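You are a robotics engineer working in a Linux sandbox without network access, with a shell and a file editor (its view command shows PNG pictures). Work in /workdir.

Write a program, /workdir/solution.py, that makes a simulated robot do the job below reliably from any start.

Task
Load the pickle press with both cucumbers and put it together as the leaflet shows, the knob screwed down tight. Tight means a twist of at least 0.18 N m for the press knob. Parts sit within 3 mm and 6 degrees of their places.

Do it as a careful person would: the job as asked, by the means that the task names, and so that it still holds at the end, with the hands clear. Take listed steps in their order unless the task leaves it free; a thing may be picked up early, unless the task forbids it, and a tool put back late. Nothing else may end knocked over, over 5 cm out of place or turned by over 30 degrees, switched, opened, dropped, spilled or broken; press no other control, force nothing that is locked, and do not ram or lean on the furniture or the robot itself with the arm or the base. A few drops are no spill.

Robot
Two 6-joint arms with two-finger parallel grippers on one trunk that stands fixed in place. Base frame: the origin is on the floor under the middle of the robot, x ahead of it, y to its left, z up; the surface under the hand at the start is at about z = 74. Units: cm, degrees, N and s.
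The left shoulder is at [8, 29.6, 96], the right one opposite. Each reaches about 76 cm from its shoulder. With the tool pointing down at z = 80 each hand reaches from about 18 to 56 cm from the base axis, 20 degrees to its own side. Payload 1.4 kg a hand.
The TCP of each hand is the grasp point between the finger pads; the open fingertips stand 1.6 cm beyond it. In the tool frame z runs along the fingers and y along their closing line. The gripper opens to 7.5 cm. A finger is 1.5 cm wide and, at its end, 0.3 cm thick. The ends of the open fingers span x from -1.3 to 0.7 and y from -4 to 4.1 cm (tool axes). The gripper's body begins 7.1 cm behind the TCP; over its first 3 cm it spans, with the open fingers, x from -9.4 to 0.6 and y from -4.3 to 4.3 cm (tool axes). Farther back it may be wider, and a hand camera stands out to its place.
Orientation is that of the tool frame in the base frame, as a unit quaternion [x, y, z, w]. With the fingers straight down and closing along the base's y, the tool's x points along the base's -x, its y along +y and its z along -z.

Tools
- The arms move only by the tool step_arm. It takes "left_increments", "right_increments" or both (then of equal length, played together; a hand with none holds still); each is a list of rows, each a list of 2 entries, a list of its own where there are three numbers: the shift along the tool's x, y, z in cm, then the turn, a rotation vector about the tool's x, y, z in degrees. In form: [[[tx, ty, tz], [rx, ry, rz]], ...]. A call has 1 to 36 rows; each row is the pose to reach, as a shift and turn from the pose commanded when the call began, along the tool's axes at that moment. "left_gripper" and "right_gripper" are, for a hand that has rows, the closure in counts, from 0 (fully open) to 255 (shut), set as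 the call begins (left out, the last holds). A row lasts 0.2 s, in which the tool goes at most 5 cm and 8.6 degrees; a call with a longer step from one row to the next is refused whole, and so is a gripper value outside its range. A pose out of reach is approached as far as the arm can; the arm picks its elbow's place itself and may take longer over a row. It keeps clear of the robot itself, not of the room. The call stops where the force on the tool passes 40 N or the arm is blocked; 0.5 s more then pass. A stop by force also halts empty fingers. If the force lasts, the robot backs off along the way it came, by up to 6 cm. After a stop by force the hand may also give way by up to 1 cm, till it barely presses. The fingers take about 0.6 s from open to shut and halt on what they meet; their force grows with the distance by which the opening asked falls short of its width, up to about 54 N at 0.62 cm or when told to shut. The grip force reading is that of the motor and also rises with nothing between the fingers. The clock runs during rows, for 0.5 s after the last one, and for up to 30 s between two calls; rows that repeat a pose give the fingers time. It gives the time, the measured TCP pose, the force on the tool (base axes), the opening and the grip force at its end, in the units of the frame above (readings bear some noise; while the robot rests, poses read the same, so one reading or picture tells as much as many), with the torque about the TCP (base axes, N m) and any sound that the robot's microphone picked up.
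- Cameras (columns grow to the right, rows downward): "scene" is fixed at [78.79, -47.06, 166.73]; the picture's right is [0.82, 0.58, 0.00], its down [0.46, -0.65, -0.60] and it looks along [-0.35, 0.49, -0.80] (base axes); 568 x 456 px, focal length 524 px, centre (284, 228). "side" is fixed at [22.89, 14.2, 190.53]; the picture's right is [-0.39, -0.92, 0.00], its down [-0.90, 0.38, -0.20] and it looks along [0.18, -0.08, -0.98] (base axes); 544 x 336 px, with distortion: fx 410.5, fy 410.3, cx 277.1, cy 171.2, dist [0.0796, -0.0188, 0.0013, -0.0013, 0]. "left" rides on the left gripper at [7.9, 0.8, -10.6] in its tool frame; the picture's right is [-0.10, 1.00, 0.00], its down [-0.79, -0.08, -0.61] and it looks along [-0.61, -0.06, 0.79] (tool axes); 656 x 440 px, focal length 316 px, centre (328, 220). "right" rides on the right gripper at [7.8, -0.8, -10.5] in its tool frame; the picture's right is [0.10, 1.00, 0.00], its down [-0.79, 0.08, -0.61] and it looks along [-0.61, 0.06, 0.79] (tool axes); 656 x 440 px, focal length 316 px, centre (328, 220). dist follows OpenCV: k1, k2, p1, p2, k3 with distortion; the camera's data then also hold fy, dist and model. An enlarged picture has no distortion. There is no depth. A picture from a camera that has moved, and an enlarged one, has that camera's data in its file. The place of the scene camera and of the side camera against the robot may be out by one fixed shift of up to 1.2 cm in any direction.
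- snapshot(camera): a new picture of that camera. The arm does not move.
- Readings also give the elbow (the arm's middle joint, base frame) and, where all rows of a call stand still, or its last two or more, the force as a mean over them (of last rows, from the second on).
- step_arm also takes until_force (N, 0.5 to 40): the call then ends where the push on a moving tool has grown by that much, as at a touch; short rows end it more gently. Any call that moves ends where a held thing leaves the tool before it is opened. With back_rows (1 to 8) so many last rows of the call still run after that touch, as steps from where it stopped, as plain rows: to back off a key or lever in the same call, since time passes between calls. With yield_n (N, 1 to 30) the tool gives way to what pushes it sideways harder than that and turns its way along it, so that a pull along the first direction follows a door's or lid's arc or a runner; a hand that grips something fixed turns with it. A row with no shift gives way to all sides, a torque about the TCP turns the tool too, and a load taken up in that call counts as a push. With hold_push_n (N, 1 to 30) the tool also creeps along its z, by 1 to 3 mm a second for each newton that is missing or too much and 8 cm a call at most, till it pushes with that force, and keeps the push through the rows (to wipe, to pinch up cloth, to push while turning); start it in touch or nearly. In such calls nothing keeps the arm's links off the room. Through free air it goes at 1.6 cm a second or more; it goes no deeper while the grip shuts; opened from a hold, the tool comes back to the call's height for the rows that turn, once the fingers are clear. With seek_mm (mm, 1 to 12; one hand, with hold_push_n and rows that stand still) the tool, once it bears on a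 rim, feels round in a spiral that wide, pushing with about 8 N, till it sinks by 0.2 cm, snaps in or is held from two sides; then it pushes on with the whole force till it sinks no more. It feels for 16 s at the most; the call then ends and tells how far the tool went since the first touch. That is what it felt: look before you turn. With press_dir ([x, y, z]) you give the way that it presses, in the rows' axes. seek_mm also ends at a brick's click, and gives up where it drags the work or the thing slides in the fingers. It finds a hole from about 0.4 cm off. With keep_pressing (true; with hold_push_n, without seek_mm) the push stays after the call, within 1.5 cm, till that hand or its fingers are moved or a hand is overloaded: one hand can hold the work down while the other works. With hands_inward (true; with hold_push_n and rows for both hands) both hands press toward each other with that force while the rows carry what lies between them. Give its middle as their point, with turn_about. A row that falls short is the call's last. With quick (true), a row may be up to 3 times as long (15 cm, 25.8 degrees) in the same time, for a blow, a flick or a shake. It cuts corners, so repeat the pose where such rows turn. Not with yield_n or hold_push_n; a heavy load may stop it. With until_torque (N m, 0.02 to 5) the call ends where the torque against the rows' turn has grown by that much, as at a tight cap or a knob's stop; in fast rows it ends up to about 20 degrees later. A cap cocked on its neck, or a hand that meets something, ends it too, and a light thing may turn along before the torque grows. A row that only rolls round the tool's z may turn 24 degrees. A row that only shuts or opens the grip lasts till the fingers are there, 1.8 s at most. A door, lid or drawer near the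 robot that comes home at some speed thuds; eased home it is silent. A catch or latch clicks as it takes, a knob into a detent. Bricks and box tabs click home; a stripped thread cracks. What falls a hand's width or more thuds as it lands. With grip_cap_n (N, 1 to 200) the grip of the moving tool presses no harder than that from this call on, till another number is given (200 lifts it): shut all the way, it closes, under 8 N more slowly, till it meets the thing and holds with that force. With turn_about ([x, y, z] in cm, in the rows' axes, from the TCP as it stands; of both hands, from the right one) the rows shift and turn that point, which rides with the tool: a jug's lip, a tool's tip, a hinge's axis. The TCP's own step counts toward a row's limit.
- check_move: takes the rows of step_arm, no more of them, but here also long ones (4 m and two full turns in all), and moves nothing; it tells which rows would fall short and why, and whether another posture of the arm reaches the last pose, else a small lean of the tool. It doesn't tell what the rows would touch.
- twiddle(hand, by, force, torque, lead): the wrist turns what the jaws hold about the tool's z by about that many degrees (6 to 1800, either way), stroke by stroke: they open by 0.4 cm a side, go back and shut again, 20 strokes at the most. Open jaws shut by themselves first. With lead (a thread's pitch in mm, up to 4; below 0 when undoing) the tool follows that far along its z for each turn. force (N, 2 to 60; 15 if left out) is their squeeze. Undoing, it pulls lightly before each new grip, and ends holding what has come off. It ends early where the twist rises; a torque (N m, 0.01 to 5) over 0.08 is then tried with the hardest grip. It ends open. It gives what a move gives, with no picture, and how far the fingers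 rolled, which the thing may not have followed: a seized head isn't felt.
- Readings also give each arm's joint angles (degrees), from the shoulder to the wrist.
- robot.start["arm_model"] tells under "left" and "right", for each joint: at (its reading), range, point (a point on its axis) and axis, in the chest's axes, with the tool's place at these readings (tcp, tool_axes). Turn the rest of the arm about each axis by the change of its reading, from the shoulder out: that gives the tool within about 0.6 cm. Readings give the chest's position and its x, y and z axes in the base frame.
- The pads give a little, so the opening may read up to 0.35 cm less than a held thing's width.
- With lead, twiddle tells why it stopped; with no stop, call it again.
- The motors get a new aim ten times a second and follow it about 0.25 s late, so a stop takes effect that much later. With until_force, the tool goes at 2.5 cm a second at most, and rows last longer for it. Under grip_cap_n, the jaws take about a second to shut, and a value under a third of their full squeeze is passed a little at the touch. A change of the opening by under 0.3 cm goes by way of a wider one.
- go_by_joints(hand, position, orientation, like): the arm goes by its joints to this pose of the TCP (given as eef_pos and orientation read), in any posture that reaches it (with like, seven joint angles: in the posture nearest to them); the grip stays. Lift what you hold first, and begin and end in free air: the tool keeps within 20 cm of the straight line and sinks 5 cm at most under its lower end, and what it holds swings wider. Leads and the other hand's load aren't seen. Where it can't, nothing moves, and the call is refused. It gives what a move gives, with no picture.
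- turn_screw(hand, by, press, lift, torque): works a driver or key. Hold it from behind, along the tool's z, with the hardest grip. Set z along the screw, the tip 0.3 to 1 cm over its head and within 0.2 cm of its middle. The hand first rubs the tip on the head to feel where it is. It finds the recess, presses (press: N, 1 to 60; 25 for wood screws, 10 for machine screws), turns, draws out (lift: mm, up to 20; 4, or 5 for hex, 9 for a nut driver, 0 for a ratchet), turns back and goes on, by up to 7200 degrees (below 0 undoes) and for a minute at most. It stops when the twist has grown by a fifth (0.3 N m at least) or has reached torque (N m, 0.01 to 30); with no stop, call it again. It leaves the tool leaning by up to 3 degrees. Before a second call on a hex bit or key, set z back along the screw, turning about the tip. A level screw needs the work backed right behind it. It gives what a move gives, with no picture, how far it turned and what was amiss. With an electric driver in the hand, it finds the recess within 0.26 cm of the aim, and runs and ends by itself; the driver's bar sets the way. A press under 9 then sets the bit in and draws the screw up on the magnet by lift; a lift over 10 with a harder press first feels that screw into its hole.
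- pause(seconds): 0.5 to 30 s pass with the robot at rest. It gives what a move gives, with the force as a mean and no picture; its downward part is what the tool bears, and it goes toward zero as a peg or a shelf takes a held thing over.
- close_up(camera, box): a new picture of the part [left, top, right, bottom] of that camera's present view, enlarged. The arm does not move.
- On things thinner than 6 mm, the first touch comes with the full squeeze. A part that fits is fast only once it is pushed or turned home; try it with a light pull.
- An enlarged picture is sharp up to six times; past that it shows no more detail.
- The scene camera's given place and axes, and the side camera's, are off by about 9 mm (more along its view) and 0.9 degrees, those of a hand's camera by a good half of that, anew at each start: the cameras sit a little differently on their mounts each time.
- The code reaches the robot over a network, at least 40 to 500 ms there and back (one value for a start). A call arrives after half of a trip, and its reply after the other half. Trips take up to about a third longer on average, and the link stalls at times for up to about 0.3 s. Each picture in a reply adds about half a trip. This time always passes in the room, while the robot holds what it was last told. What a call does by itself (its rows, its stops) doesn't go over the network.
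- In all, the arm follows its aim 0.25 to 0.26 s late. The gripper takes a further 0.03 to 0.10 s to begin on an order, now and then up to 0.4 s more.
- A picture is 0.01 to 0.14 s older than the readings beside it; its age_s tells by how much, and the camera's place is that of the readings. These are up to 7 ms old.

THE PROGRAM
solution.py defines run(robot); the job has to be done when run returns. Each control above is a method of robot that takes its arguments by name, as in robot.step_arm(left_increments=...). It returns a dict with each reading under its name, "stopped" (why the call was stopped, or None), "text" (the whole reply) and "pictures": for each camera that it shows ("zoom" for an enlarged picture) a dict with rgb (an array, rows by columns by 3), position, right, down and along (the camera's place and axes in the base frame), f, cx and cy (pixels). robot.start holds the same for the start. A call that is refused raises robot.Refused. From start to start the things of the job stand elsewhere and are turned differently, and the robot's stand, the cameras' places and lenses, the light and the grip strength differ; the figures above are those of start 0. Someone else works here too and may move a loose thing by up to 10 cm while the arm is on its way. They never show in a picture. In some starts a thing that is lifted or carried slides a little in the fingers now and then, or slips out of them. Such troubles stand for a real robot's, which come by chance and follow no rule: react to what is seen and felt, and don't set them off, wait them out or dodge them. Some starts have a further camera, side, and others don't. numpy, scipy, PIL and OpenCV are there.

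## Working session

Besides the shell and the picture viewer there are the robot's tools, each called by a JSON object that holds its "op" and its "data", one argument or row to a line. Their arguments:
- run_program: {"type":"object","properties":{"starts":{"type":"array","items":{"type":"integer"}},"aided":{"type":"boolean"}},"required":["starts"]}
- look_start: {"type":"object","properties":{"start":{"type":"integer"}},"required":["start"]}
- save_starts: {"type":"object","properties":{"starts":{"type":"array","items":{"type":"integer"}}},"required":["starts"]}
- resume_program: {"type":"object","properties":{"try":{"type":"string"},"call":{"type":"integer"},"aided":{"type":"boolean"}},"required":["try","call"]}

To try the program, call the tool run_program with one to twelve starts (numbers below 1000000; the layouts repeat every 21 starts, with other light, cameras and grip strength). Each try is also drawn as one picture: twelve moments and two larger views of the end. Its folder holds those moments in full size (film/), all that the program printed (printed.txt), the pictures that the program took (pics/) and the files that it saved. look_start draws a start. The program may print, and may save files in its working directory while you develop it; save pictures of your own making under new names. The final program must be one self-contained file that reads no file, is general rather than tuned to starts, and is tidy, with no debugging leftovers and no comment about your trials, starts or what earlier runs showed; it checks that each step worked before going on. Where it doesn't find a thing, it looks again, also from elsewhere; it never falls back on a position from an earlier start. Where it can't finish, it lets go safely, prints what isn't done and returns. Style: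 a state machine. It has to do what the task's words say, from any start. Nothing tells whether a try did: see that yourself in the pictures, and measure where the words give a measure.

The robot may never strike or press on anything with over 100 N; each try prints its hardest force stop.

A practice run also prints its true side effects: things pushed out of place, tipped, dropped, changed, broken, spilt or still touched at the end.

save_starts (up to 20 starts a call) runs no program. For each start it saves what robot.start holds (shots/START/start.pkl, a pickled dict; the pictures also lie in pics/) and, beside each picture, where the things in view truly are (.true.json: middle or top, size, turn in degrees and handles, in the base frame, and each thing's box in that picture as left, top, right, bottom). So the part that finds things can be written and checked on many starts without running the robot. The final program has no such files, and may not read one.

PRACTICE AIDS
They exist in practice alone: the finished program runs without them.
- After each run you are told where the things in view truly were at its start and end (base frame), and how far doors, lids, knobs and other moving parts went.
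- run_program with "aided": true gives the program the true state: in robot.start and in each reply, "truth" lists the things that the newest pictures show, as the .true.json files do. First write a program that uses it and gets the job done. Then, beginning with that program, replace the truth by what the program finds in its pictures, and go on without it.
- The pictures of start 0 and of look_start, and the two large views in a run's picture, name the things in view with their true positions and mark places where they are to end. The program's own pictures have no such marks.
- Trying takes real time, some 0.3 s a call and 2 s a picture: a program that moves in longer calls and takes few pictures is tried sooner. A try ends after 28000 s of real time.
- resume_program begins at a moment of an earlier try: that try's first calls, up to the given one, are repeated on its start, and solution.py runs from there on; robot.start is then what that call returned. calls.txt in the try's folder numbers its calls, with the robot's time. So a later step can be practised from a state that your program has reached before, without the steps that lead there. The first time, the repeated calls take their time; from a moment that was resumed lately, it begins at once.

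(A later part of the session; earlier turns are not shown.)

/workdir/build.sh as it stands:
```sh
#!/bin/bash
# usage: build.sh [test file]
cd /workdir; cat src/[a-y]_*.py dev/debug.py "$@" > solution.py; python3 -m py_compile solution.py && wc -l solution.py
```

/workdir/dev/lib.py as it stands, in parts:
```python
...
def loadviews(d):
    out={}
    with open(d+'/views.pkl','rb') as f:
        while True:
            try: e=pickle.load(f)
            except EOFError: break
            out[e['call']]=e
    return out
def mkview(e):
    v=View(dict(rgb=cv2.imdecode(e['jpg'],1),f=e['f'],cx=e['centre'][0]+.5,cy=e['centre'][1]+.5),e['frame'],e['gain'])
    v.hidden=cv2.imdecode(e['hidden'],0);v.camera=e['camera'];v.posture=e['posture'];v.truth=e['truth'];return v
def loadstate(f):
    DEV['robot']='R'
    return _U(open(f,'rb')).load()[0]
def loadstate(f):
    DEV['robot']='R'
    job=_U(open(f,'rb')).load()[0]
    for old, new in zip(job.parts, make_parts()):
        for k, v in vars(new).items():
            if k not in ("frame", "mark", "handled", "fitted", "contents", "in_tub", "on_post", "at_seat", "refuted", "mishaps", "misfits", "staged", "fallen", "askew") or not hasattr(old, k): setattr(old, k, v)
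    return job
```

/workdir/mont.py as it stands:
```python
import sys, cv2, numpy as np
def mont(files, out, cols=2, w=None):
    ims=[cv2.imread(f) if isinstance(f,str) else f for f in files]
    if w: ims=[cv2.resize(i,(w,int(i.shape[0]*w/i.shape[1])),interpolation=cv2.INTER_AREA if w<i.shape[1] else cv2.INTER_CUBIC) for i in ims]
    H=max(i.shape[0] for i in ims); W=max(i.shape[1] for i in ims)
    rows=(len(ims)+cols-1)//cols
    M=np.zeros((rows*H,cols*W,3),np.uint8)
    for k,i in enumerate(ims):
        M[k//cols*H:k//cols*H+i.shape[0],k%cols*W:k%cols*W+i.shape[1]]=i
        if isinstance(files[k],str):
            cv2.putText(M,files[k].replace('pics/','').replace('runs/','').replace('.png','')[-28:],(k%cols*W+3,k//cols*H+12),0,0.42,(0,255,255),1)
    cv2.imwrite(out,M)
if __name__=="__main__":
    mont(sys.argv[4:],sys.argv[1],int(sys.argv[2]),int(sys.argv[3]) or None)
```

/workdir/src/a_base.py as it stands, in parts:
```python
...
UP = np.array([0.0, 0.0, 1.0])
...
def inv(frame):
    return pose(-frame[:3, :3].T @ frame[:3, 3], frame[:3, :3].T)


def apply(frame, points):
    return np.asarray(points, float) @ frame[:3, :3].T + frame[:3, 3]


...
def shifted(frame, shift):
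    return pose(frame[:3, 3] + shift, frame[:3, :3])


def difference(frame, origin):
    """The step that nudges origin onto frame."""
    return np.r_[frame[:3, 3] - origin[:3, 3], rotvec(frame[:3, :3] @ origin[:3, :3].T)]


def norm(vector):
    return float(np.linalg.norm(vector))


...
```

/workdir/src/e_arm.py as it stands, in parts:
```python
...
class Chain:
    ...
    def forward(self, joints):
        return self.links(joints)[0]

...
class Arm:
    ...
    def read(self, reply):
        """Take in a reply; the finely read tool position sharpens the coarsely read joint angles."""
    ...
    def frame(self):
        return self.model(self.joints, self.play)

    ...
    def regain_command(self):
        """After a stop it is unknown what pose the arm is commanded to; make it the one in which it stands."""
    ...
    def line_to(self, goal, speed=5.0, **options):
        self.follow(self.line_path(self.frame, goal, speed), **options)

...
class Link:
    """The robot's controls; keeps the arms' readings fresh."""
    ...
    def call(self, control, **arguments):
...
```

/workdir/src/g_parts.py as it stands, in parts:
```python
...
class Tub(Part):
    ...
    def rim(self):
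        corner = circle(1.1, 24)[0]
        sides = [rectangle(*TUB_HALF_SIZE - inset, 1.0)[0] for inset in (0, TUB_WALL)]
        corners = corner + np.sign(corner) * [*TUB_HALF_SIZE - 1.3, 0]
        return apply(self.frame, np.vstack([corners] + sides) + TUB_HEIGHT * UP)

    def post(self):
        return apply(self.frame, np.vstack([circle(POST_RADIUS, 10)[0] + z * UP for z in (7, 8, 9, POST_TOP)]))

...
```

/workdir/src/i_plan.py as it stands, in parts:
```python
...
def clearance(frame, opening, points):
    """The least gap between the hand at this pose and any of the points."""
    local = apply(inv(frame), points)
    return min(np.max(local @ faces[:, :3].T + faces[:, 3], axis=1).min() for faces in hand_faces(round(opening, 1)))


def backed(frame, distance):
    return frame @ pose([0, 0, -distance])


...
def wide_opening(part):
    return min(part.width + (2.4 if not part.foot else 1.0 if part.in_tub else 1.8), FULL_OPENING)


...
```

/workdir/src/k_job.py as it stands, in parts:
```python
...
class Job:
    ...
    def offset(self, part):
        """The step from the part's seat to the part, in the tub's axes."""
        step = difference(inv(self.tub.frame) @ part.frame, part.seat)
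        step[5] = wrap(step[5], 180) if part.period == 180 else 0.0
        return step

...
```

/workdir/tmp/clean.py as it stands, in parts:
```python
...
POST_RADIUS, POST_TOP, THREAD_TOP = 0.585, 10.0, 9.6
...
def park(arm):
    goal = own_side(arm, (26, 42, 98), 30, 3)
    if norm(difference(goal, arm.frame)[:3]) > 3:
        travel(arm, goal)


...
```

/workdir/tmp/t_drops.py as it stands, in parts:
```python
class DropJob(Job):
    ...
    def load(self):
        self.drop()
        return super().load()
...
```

```bash
cd /workdir && ls runs/036_start10/v012* runs/036_start10/v055* runs/036_start10/v038*; ./py mont.py tmp/m.png 2 600 runs/036_start10/v0124* runs/036_start10/v0127* runs/036_start10/v0557* runs/036_start10/v0389*
```

```text
runs/036_start10/v0120_039_first_cucumber.jpg
runs/036_start10/v0124_040_first_cucumber.jpg
runs/036_start10/v0127_041_first_cucumber.jpg
runs/036_start10/v0380_094_tub.jpg
runs/036_start10/v0383_095_held_sleeve.jpg
runs/036_start10/v0389_096_held_sleeve.jpg
runs/036_start10/v0557_129_held_lid.jpg
```

View /workdir/tmp/m.png

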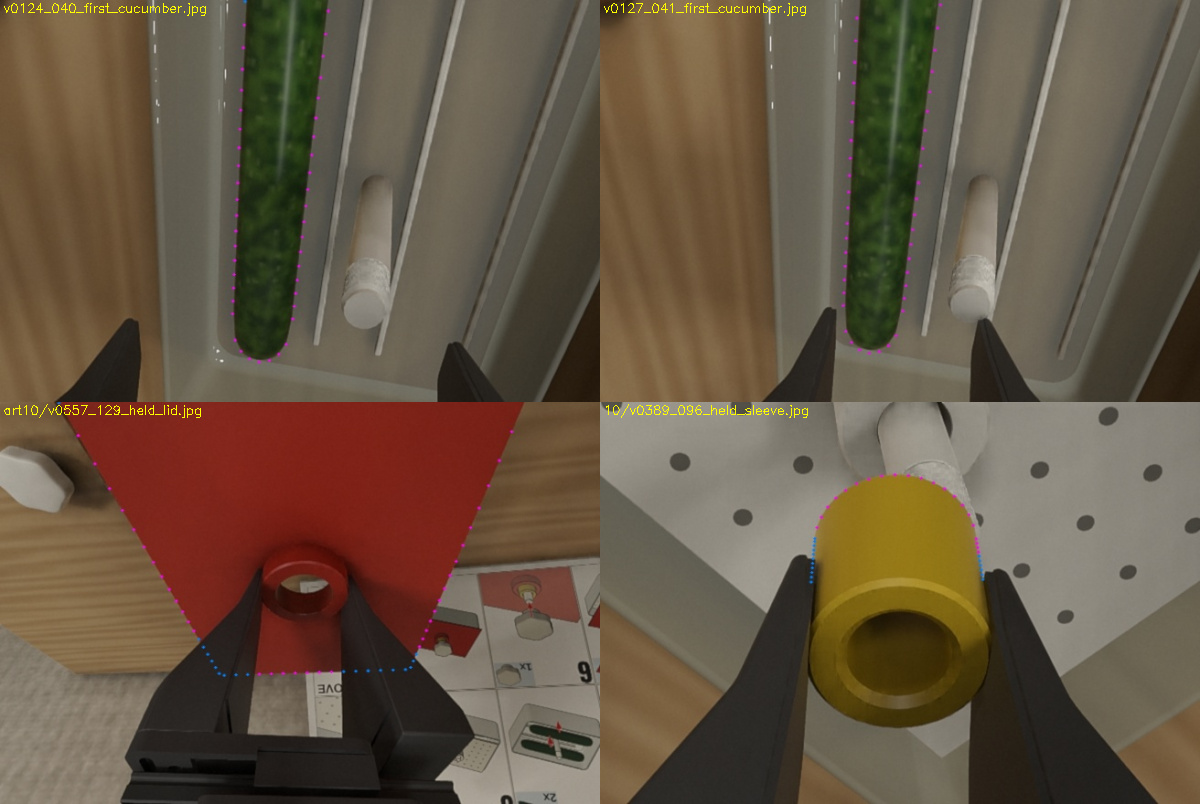

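```bash
cd /workdir && grep " right " runs/036_start10/moves.txt | awk '$1>160 && ($1<382 || $1>523)' | sed -E 's/ +/ /g; s/step \[[^]]*\] //' | cut -c1-200 | awk '$4==1' ; ls runs/036_start10 | grep -v -E "^(v0|s0)"; ls runs/036_start10/film
```

```text
161 right 6 1 at [ 48.6 32.5 112. 27.7 91.6 -40. ] lead [-0.11 -0.17 -0.02 -0.17 0.54 -0.09] off [ 0.01 0. -0. -0.01 -0.05 0. ]
167 right 7 1 at [ 49.2 18.8 98.1 55.4 91.6 -39.6] lead [-0.43 -1.1 -0.9 0.33 -0.33 -0.64] off [-0.37 -0.1 0.36 -0.66 -0.11 -0.35]
170 right 18 1 at [40.9 20.9 91.9 70.1 90.5 38.2] lead [-0.43 0.76 -1.06 0.62 -0.33 0.46] off [-0.13 -0.22 0.15 -0.05 0.14 -0.13]
173 right 17 1 at [-31.3 -1.1 105.3 76. 90.8 0.5] lead [-0.37 -1.04 0.84 0.64 0.55 -0.63] off [ 0.25 0.03 0.01 0.22 0.57 -0.04]
256 right 27 1 at [ 47.6 21.7 103.8 54.7 78.8 -38.4] lead [ 0.19 0.86 0.84 -0.64 -0.4 -0.61] off [-0.67 0.82 -0.41 -0.29 0.11 -0.77]
259 right 6 1 at [ 50.2 29.3 109.5 40.9 78.8 -36.1] lead [ 0.5 0.54 1.02 -0.51 -0.45 0.56] off [-0.44 0.39 -0.51 0.43 -0.26 -0.47]
267 right 6 1 at [ 51.6 32.6 111.4 36.7 80.7 -36.2] lead [ 0.13 -0.37 0.08 0.54 0.54 -0.28] off [-0.34 0.08 -0.1 0.3 -0.05 -0.54]
268 right 6 1 at [ 51.2 32.7 111.3 37. 79.9 -36.7] lead [ 0.13 -0.37 0.08 -0.16 -0.44 0.38] off [-0.38 0.03 -0.05 0.02 0.01 0. ]
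269 right 6 1 at [ 50.8 32.7 111.2 37. 79. -36.7] lead [ 0.13 -0.37 0.08 -0.16 -0.45 0.38] off [-0.26 0.06 -0.07 0.06 -0.1 0. ]
270 right 6 1 at [ 50.6 32.8 111.2 37.1 78.5 -37.2] lead [ 0.13 -0.37 0.08 -0.16 -0.4 -0.03] off [-0.28 0.03 -0.12 0.05 -0.11 -0.18]
271 right 6 1 at [ 50.3 32.8 111. 37.4 77.9 -37.4] lead [ 0.13 -0.37 0.08 0.4 -0.35 0.43] off [-0.12 0.01 -0.05 0.03 -0.11 -0.01]
277 right 7 1 at [ 49.2 21.1 94.7 66.4 77.8 -38.1] lead [-0.43 -1.11 -1.09 0.39 0.14 0.05] off [-0.68 1.15 -1.02 -0.08 -0.01 0.11]
280 right 11 1 at [45.8 21.7 90.7 70.6 90.4 2.8] lead [-0.12 -1.42 -0.77 0.43 0.58 0.81] off [-0.41 0.52 -0.48 0.03 -0.11 -0.15]
285 right 14 1 at [ 49.1 23.6 101.1 59.3 82.1 -39. ] lead [ 0.75 0.33 1.31 -0.72 -0.29 0.06] off [-0.12 0.04 0.48 -0.55 0.14 0.1 ]
288 right 6 1 at [ 51.1 30.3 108.2 45.3 81.9 -37.7] lead [ 0.8 0.32 1.09 -0.48 -0.36 0.87] off [-0.06 0.02 -0.05 0.08 0.23 0.37]
296 right 6 1 at [ 52. 32.7 110.7 38.8 82.6 -36.8] lead [ 0.45 -0.56 0.27 -0.04 0.63 0.35] off [-0.11 0.06 -0.02 -0.06 0.18 -0.01]
297 right 6 1 at [ 51.9 32.8 110.7 38.8 82.6 -36.8] lead [ 0.45 -0.56 0.27 -0.04 -0.37 0.35] off [-0.1 -0.01 -0.04 -0.04 -0.19 0.01]
303 right 7 1 at [ 51. 21. 94.9 67.5 82.5 -37.4] lead [ 0.07 -1.43 -0.58 0.44 0.14 -0.01] off [-0.23 0.29 0.07 -0.36 -0.02 -0.17]
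306 right 11 1 at [45.4 21.4 91.1 70.5 90.5 2.8] lead [ 0.07 -1.52 -0.61 0.6 0.56 0.71] off [-0.12 0.13 -0.74 0.45 0.11 -0.15]
310 right 17 1 at [-31.4 -1.1 105.3 76. 91. 0.5] lead [ 0.13 -1.52 1.15 0.39 0.51 0. ] off [ 0.86 0.39 -0.06 -0.21 0.33 0.96]
345 right 21 1 at [-21.6 3.8 118.2 56.8 41.4 -82.2] lead [ 0.8 0.4 1.18 -0.5 -0.29 -0.31] off [ 0.92 1.7 -0.65 -1.26 0.52 1.64]
347 right 21 1 at [-31.3 -1.1 105.4 76. 90.8 0.5] lead [-0.22 -1.46 -0.26 0.52 0.48 0.71] off [ 0.58 1.26 -0.58 -0.25 -0.25 1.14]
367 right 14 1 at [-17.3 41.3 74.2 67.5 90.9 1.4] lead [ 0.46 0.4 1.35 -0.18 0.59 -0.66] off [ 0.18 1.17 -1.96 1.47 -0.13 -0.04]
369 right 6 1 at [-16.7 45.7 82.6 54.8 90.9 1.7] lead [ 0.38 0.26 1.49 -0.49 0.59 0.39] off [ 0.34 1.52 -1.95 0.88 -0.14 0.31]
376 right 8 1 at [-17.2 40.1 66.4 76.8 90.8 1.5] lead [ 0.38 -1.32 -0.43 0.56 0.59 0.39] off [ 0.27 2.52 -2.45 0.65 0. 0.42]
378 right 20 1 at [44. 23.2 93. 67. 90.5 1.3] lead [ 0.38 0.26 1.49 -0.84 -0.51 -0.66] off [-1.05 0.98 -0.59 -0.3 -0.52 -1.38]
524 right 6 1 at [44.4 25.2 98.2 60. 89.4 1.7] lead [ 0.36 -0.6 0.6 -0.05 -0.22 0.6 ] off [-0.75 0.15 -0.19 -0.24 0.09 -0.21]
525 right 6 1 at [43.7 25.4 98. 60.2 88.1 0.8] lead [ 0.36 -0.6 0.6 0.06 -0.26 0.5 ] off [-0.68 0.01 -0.29 -0.36 0.26 -0.05]
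526 right 6 1 at [43. 25.4 97.7 60.5 86.8 0.2] lead [ 0.36 -0.6 0.6 0.22 -0.37 0.5 ] off [-0.78 0.12 -0.39 0.02 -0.17 -0.16]
527 right 6 1 at [42.2 25.5 97.3 60.9 85.3 -0.6] lead [ 0.36 -0.6 0.6 0.21 -0.29 0.5 ] off [-0.63 0.12 -0.74 0.33 0.12 -0.07]
536 right 4 1 at [43.9 24. 91.5 68.4 90.3 1.4] lead [ 1.06 -1.6 -0.36 0.06 0.13 0.6 ] off [-0.23 0.69 -1.01 -0.13 0.05 -0.09]
539 right 10 1 at [ 49.8 18.1 95.5 69.6 90.5 -33.2] lead [ 1.06 -1.74 1.42 0.12 0.6 0.5 ] off [-0.75 0.82 -0.78 -0.1 -0.01 -0.32]
543 right 23 1 at [11.8 49.2 59.4 65. 94.1 21.3] lead [-0.17 0.68 1.56 -0.6 0.6 0.7 ] off [-0.45 1.44 -1.56 0.63 -0.22 0.34]
545 right 6 1 at [11.8 55.9 61.9 55.7 94.2 21.8] lead [ 1.21 0.54 1.7 -0.88 0.7 0.61] off [ 0.52 2.37 -4.16 2.1 0.08 0.3 ]
556 right 7 1 at [11.6 58.8 31.7 83. 94.3 21.9] lead [ 1.21 0.4 -0.64 0.1 0.7 0.41] off [ 0.36 7.77 -11.75 5.61 0.05 0.01]
562 right 22 1 at [ 45.3 13.1 105.8 55.8 84.6 -33.1] lead [ 1.21 0.26 1.7 -1.11 -0.34 0.41] off [ 0.91 -0.01 1.42 -0.61 0.05 0.95]
572 right 6 1 at [ 45.3 16.4 115.6 40.8 85.6 -29.8] lead [ 0.42 -0.6 0.42 -0.84 0.17 0.34] off [ 0.29 -0.03 0.08 -0.35 -0.1 0.19]
573 right 6 1 at [ 45.6 16.4 115.7 40.7 86. -29.6] lead [ 0.42 -0.6 0.42 -0.04 0.7 0.34] off [ 0.13 -0.02 0.17 -0.27 0.04 0.01]
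581 right 6 1 at [ 45.3 14.9 116.9 39.9 87.1 -29.9] lead [ 0.42 -0.6 0.42 0.08 0.68 0.1 ] off [ 0.26 0.01 0.19 -0.54 0.09 0.8 ]
582 right 6 1 at [ 45.6 14.9 117.1 39.7 87.7 -29.8] lead [ 0.42 -0.6 0.42 0.33 0.64 -0.22] off [ 0.28 -0.02 0.2 -0.33 -0.03 0.12]
583 right 6 1 at [ 45.9 14.9 117.3 39.4 88.2 -29.7] lead [ 0.42 -0.6 0.42 -0.07 0.65 0.13] off [ 0.14 -0.03 0.09 0.01 -0.29 0.01]
584 right 6 1 at [ 46. 14.8 117.4 39.4 88.4 -29.7] lead [ 0.42 -0.6 0.42 -0.07 0.78 0.13] off [ 0.16 0.01 0.01 -0. -0.22 -0.01]
592 right 6 1 at [ 44.6 14.8 116.8 39.1 85.5 -30.6] lead [ 0.42 -0.6 0.42 -0.62 0.88 0.13] off [0.22 0. 0.02 0.09 0.42 0.1 ]
600 right 6 1 at [ 44.4 16.2 115.5 39.8 84.4 -30.3] lead [ 0.42 -0.6 0.42 -0.66 -0.36 0.13] off [ 0.21 0.08 -0.02 0.03 -0.01 0. ]
601 right 6 1 at [ 44.6 16.3 115.5 39.8 84.8 -30.3] lead [ 0.42 -0.6 0.42 -0.1 0.69 0.13] off [ 0.22 -0.08 0.11 -0.11 0.15 -0.01]
602 right 6 1 at [ 44.9 16.2 115.6 39.7 85.3 -30.3] lead [ 0.42 -0.6 0.42 -0.1 0.62 0.13] off [0.13 0.01 0.01 0. 0.07 0. ]
614 right 4 1 at [ 45.8 12.6 105.6 55.3 85.6 -29.3] lead [ 0.42 -1.46 -0.53 0.47 0.11 0.13] off [-0.05 -0.55 0.55 -0.19 -0.1 -0.17]
617 right 6 1 at [ 49.8 17.9 95.7 69.6 90.6 -33. ] lead [ 0.9 0.29 -0.78 0.55 0.59 -0.27] off [ 0.62 -0.57 0.16 -0.01 -0.02 0.34]
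623 right 23 1 at [-31.1 -1.1 105.3 76. 90.9 0.5] lead [-0.08 -1.18 1.35 0.56 0.6 0.52] off [ 0.07 -0.23 0.37 0.34 0.54 -0.32]
calls.txt
film
film.png
moves.pkl
moves.txt
notes.txt
pics
printed.txt
solution.py
views.pkl
00_0s.png
01_39s.png
02_103s.png
03_148s.png
04_209s.png
05_301s.png
06_420s.png
07_570s.png
08_784s.png
09_919s.png
10_1077s.png
11_1246s.png
```

```bash
cd /workdir && cat dev/lib.py | head -40; cat > tmp/q1.py <<'F'
exec(open('/workdir/dev/lib.py').read())
job,name=loadstate('runs/036_start10/s0127_grasp.pkl')
part=job.part; tool=part.frame@inv(job.held)
print(POST_RADIUS, job.offset(part), part.in_tub, part.on_post)
for back in np.arange(0,10.1,1):
    t=backed(tool,back)
    print(back, clearance(t,wide_opening(part),job.tub.post()).round(2), clearance(t,wide_opening(part),job.tub.rim()).round(2), apply(inv(job.tub.frame)@t,[[0,1.8,1.5],[0,-1.8,1.5]]).round(2).tolist())
t=job.arm.frame
print(job.arm.opening, clearance(t,job.arm.opening,job.tub.post()), apply(inv(job.tub.frame)@t,[[0,1.8,1.5],[0,-1.8,1.5]]).round(2))
F
./py tmp/q1.py
```

```text
import glob as _g
for _f in sorted(_g.glob('/workdir/src/[a-y]_*.py')): exec(compile(open(_f).read(),_f,'exec'))
import pickle,glob,json,time,sys
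from mont import mont
np.set_printoptions(suppress=True,linewidth=200)
from an0 import loadrun,img,camT,rpose,rq,Kin
def draw(view,outline,frame,im=None,col=(255,0,255)):
    if im is None: im=view.rgb[:,:,::-1].copy()
    pts,ch,px,n=projected_outline(view,outline,frame)
    for u,s in zip(px,view.shows(px)):
        if np.abs(u).max()<5000: cv2.circle(im,tuple((u*8).round().astype(int)),8,col if s else (128,128,128),-1,cv2.LINE_AA,3)
    return im
def tpose(t):
    n=t['name'].split()[-1]
    return pose(t['centre'] if n=='cucumber' else t['centre'][:2]+[t['foot_top_z'][0]],rot_z(t['yaw']))
exec(open('/workdir/dev/debug.py').read())
def note(*a): print(*a)
def note_fit(*a): pass
def note_view(*a): pass
def loadviews(d):
    out={}
    with open(d+'/views.pkl','rb') as f:
        while True:
            try: e=pickle.load(f)
            except EOFError: break
            out[e['call']]=e
    return out
def mkview(e):
    v=View(dict(rgb=cv2.imdecode(e['jpg'],1),f=e['f'],cx=e['centre'][0]+.5,cy=e['centre'][1]+.5),e['frame'],e['gain'])
    v.hidden=cv2.imdecode(e['hidden'],0);v.camera=e['camera'];v.posture=e['posture'];v.truth=e['truth'];return v
def loadstate(f):
    DEV['robot']='R'
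    return _U(open(f,'rb')).load()[0]
def loadstate(f):
    DEV['robot']='R'
    job=_U(open(f,'rb')).load()[0]
    for old, new in zip(job.parts, make_parts()):
        for k, v in vars(new).items():
            if k not in ("frame", "mark", "handled", "fitted", "contents", "in_tub", "on_post", "at_seat", "refuted", "mishaps", "misfits", "staged", "fallen", "askew") or not hasattr(old, k): setattr(old, k, v)
    return jobTraceback (most recent call last):
  File "/workdir/tmp/q1.py", line 2, in <module>
    job,name=loadstate('runs/036_start10/s0127_grasp.pkl')
             ~~~~~~~~~^^^^^^^^^^^^^^^^^^^^^^^^^^^^^^^^^^^^
  File "<string>", line 36, in loadstate
  File "<string>", line 47, in persistent_load
KeyError: 'DropJob'
```

```bash
cd /workdir && echo "
class DropJob(Job): pass" >> dev/lib.py; sed -i 's/job,name=/job=/' tmp/q1.py; ./py tmp/q1.py
```

```text
0.585 [0.33376942 0.57016205 0.00305072 0.         0.         0.68018637] True False
0.0 0.21 0.13 [[-1.55, 2.01, 1.19], [-1.59, 5.55, 1.82]]
1.0 0.17 0.42 [[-1.54, 1.84, 2.18], [-1.59, 5.38, 2.8]]
2.0 0.16 0.71 [[-1.54, 1.66, 3.16], [-1.58, 5.21, 3.79]]
3.0 0.16 1.01 [[-1.54, 1.49, 4.15], [-1.58, 5.03, 4.77]]
4.0 0.16 1.3 [[-1.54, 1.32, 5.13], [-1.58, 4.86, 5.76]]
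5.0 0.16 1.59 [[-1.54, 1.14, 6.12], [-1.58, 4.69, 6.74]]
6.0 0.16 1.96 [[-1.53, 0.97, 7.1], [-1.58, 4.51, 7.73]]
7.0 0.16 2.72 [[-1.53, 0.79, 8.09], [-1.57, 4.34, 8.71]]
8.0 0.16 3.55 [[-1.53, 0.62, 9.07], [-1.57, 4.17, 9.7]]
9.0 0.17 4.33 [[-1.53, 0.45, 10.06], [-1.57, 3.99, 10.68]]
10.0 0.9 5.12 [[-1.52, 0.27, 11.04], [-1.57, 3.82, 11.67]]
3.63 0.03031821951732705 [[-1.37 -0.11  9.42]
 [-1.45  3.44 10.  ]]
```

```bash
cd /workdir && cat > tmp/t_cmd.py <<'F'

def run(robot):
    import re
    link = Link(robot); L, R = link.arms["left"], link.arms["right"]
    def probe(tag):
        out = []
        for side in ("left", "right"):
            v = []
            for t in ([150, 0, 0], [0, 150, 0], [0, -150, 0], [0, 0, -150], [-150, 0, 0]):
                txt = robot.check_move(**{side + "_increments": [[t, [0, 0, 0]]]})["text"]
                v.append(re.findall(r"short by ([\d.]+) cm", txt)[:1])
            out.append(sum(v, []))
        print(tag, out)
    for a in (L, R): park(a)
    probe("parked")
    link.call("pause", seconds=0.5); probe("pause")
    L.regain_command(); probe("regain left")
    R.regain_command(); probe("regain right")
    for a in (L, R): a.line_to(shifted(a.frame, 3 * UP))
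    probe("moved")
    r = link.call("step_arm", left_increments=[[[0, 0.5 * k, 0.5 * k], [0, 0, 0]] for k in range(1, 10)], until_force=0.5)
    print(r["stopped"]); probe("stopped")
F
./build.sh tmp/t_cmd.py
```

```text
2398 solution.py
```

{"op": "run_program", "data": {
  "starts": [0],
  "aided": true
}}

```text
start 0: the program ran to its end; ended at 16 s after 69 calls; force stops 0; side effects: none; picture: runs/037_start0/film.png
truly, at the start (base frame, cm): pickle tub middle [38.6, 17.5, 79.0], turned -178.0 degrees; cucumber middle [53.3, 56.6, 75.7], turned -7.0 degrees; cucumber middle [51.4, 51.1, 75.7], turned -7.0 degrees; press plate middle [50.8, 41.1, 75.8], turned -7.0 degrees; press sleeve middle [40.8, -20.5, 75.4], turned -26.0 degrees; press lid middle [54.5, -0.1, 75.5], turned 0.0 degrees; press knob middle [58.2, -26.1, 75.6], turned 114.0 degrees; cucumber tray middle [51.5, 47.0, 74.6], turned -97.0 degrees
truly, at the end (base frame, cm): pickle tub middle [38.6, 17.5, 79.0], turned -178.0 degrees; cucumber middle [53.3, 56.6, 75.7], turned -7.0 degrees; cucumber middle [51.4, 51.1, 75.7], turned -7.0 degrees; press plate middle [50.8, 41.1, 75.8], turned -7.0 degrees; press sleeve middle [40.8, -20.5, 75.4], turned -26.0 degrees; press lid middle [54.5, -0.1, 75.5], turned 0.0 degrees; press knob middle [58.2, -26.1, 75.6], turned 114.0 degrees; cucumber tray middle [51.5, 47.0, 74.6], turned -97.0 degrees
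parked [['134.1', '115.3', '114.0', '143.2', '133.2'], ['116.1', '102.6', '126.9', '143.7', '134.2']]
pause [['134.1', '115.3', '114.0', '143.2', '133.2'], ['116.1', '102.6', '126.9', '143.7', '134.2']]
regain left [['133.7', '116.1', '114.8', '143.6', '133.7'], ['116.1', '102.6', '126.9', '143.7', '134.2']]
regain right [['133.7', '116.1', '114.8', '143.6', '133.7'], ['116.1', '102.6', '126.9', '143.7', '134.2']]
moved [['135.8', '122.1', '121.1', '146.8', '138.0'], ['129.7', '108.1', '132.8', '147.0', '139.0']]
stopped in row 2 (left hand): the force on the tool changed by as much as was asked; the commanded pose now lies on the row's line, as far along as the tool got
stopped [['135.8', '122.1', '121.0', '146.8', '138.0'], ['129.7', '108.0', '132.0', '146.9', '138.6']]
```

```bash
cd /workdir && cat > tmp/q2.py <<'F'
exec(open('/workdir/dev/lib.py').read())
job=loadstate('runs/036_start10/s0127_grasp.pkl')
rows=[]
for d in sorted(glob.glob('runs/03[456]_*')):
    with open(d+'/moves.pkl','rb') as f:
        while True:
            try: e=pickle.load(f)
            except EOFError: break
            ch=job.link.arms[e['side']].chain
            df=difference(ch.forward(e['end']),ch.forward(e['path'][-1]))
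            rows.append((norm(df[:3]),norm(df[3:]),e['free'],d[5:],e['call'],e['side'],len(e['path']),df[:3].round(1)))
for fr in (True,False):
    r=sorted([x for x in rows if x[2]==fr],key=lambda x:-x[0])
    print(fr,len(r),np.percentile([x[0] for x in r],[50,90,99,99.9]).round(2),np.percentile([x[1] for x in r],[50,90,99,99.9]).round(2))
    for x in r[:28 if fr else 10]: print('  ',round(x[0],2),round(x[1],1),*x[3:])
F
./py tmp/q2.py
```

```text
True 4690 [0.19 0.46 1.27 1.85] [0.36 0.87 1.6  2.2 ]
   5.38 2.1 036_start10 126 right 6 [-1.6 -0.7  5.1]
   2.07 2.4 034_start45 37 left 4 [-0.5  0.2 -2. ]
   2.04 2.5 034_start52 265 right 8 [-0.4  0.1 -2. ]
   1.97 2.8 036_start4 39 right 4 [-0.5 -0.3 -1.9]
   1.95 2.1 036_start1 312 right 7 [-0.2 -0.1 -1.9]
   1.8 2.1 035_start57 255 right 7 [-0.5 -0.2 -1.7]
   1.78 2.1 035_start64 301 right 7 [-0.   0.  -1.8]
   1.78 1.6 036_start4 151 left 8 [-0.1  0.1 -1.8]
   1.76 2.2 035_start60 38 left 4 [-0.4  0.2 -1.7]
   1.72 1.7 036_start9 92 left 8 [-0.2 -0.1 -1.7]
   1.66 2.0 035_start64 41 left 4 [-0.4  0.2 -1.6]
   1.66 1.8 034_start52 86 left 8 [-0.1 -0.1 -1.7]
   1.61 1.8 036_start10 93 left 8 [-0.2  0.2 -1.6]
   1.61 2.2 035_start59 41 right 4 [-0.2 -0.4 -1.6]
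   1.55 1.7 036_start10 556 right 7 [ 0.4  0.4 -1.4]
   1.54 1.8 034_start45 134 left 8 [-0.2 -0.1 -1.5]
   1.53 1.8 036_start9 41 left 4 [-0.3  0.  -1.5]
   1.52 1.4 035_start63 103 left 8 [-0.1  0.1 -1.5]
   1.5 1.9 035_start54 254 left 7 [-0.2  0.3 -1.5]
   1.48 1.3 035_start56 255 right 7 [-0.1 -0.  -1.5]
   1.48 1.9 034_start46 88 left 8 [-0.2  0.  -1.5]
   1.48 1.4 034_start51 61 right 7 [-0.4  0.4  1.4]
   1.47 2.0 035_start53 37 right 4 [-0.5 -0.1 -1.4]
   1.45 1.5 035_start59 159 left 7 [-0.2 -0.  -1.4]
   1.45 1.5 034_start51 58 right 29 [-1.1  0.5  0.8]
   1.43 1.7 034_start53 38 right 4 [-0.3 -0.1 -1.4]
   1.42 1.6 034_start43 265 right 16 [ 0.4 -0.1  1.4]
   1.41 1.5 035_start57 186 left 7 [-0.1  0.1 -1.4]
False 5323 [0.14 0.66 1.45 2.69] [0.42 1.01 2.01 2.93]
   2.82 3.1 034_start53 891 right 10 [0.6 0.7 2.7]
   2.81 3.1 034_start53 912 right 10 [0.6 0.6 2.7]
   2.79 2.7 034_start53 902 right 10 [0.5 0.7 2.6]
   2.75 2.7 034_start53 981 right 10 [0.4 0.5 2.7]
   2.7 2.1 034_start53 970 right 10 [0.4 0.4 2.6]
   2.7 2.3 034_start53 960 right 10 [0.5 0.4 2.6]
   2.68 2.2 034_start53 888 right 10 [0.4 0.3 2.6]
   2.66 2.3 034_start53 967 right 10 [0.4 0.3 2.6]
   2.64 2.0 034_start53 978 right 9 [0.2 0.2 2.6]
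   2.63 2.3 034_start53 899 right 10 [0.4 0.4 2.6]
```

```bash
cd /workdir && cat > tmp/q3.py <<'F'
exec(open('/workdir/dev/lib.py').read())
fs_=[]
for d,c0 in (('036_start4',218),('036_start5',171)):
    vs=loadviews('runs/'+d)
    for c in [c for c in vs if c>c0][:2]:
        v=mkview(vs[c]); cv2.imwrite(f'tmp/{d}_{c}.png',v.rgb[:,:,::-1]); fs_.append(f'tmp/{d}_{c}.png')
print(' '.join(fs_))
F
./py mont.py tmp/m.png 2 600 $(./py tmp/q3.py)
```

```text
(no output)
```

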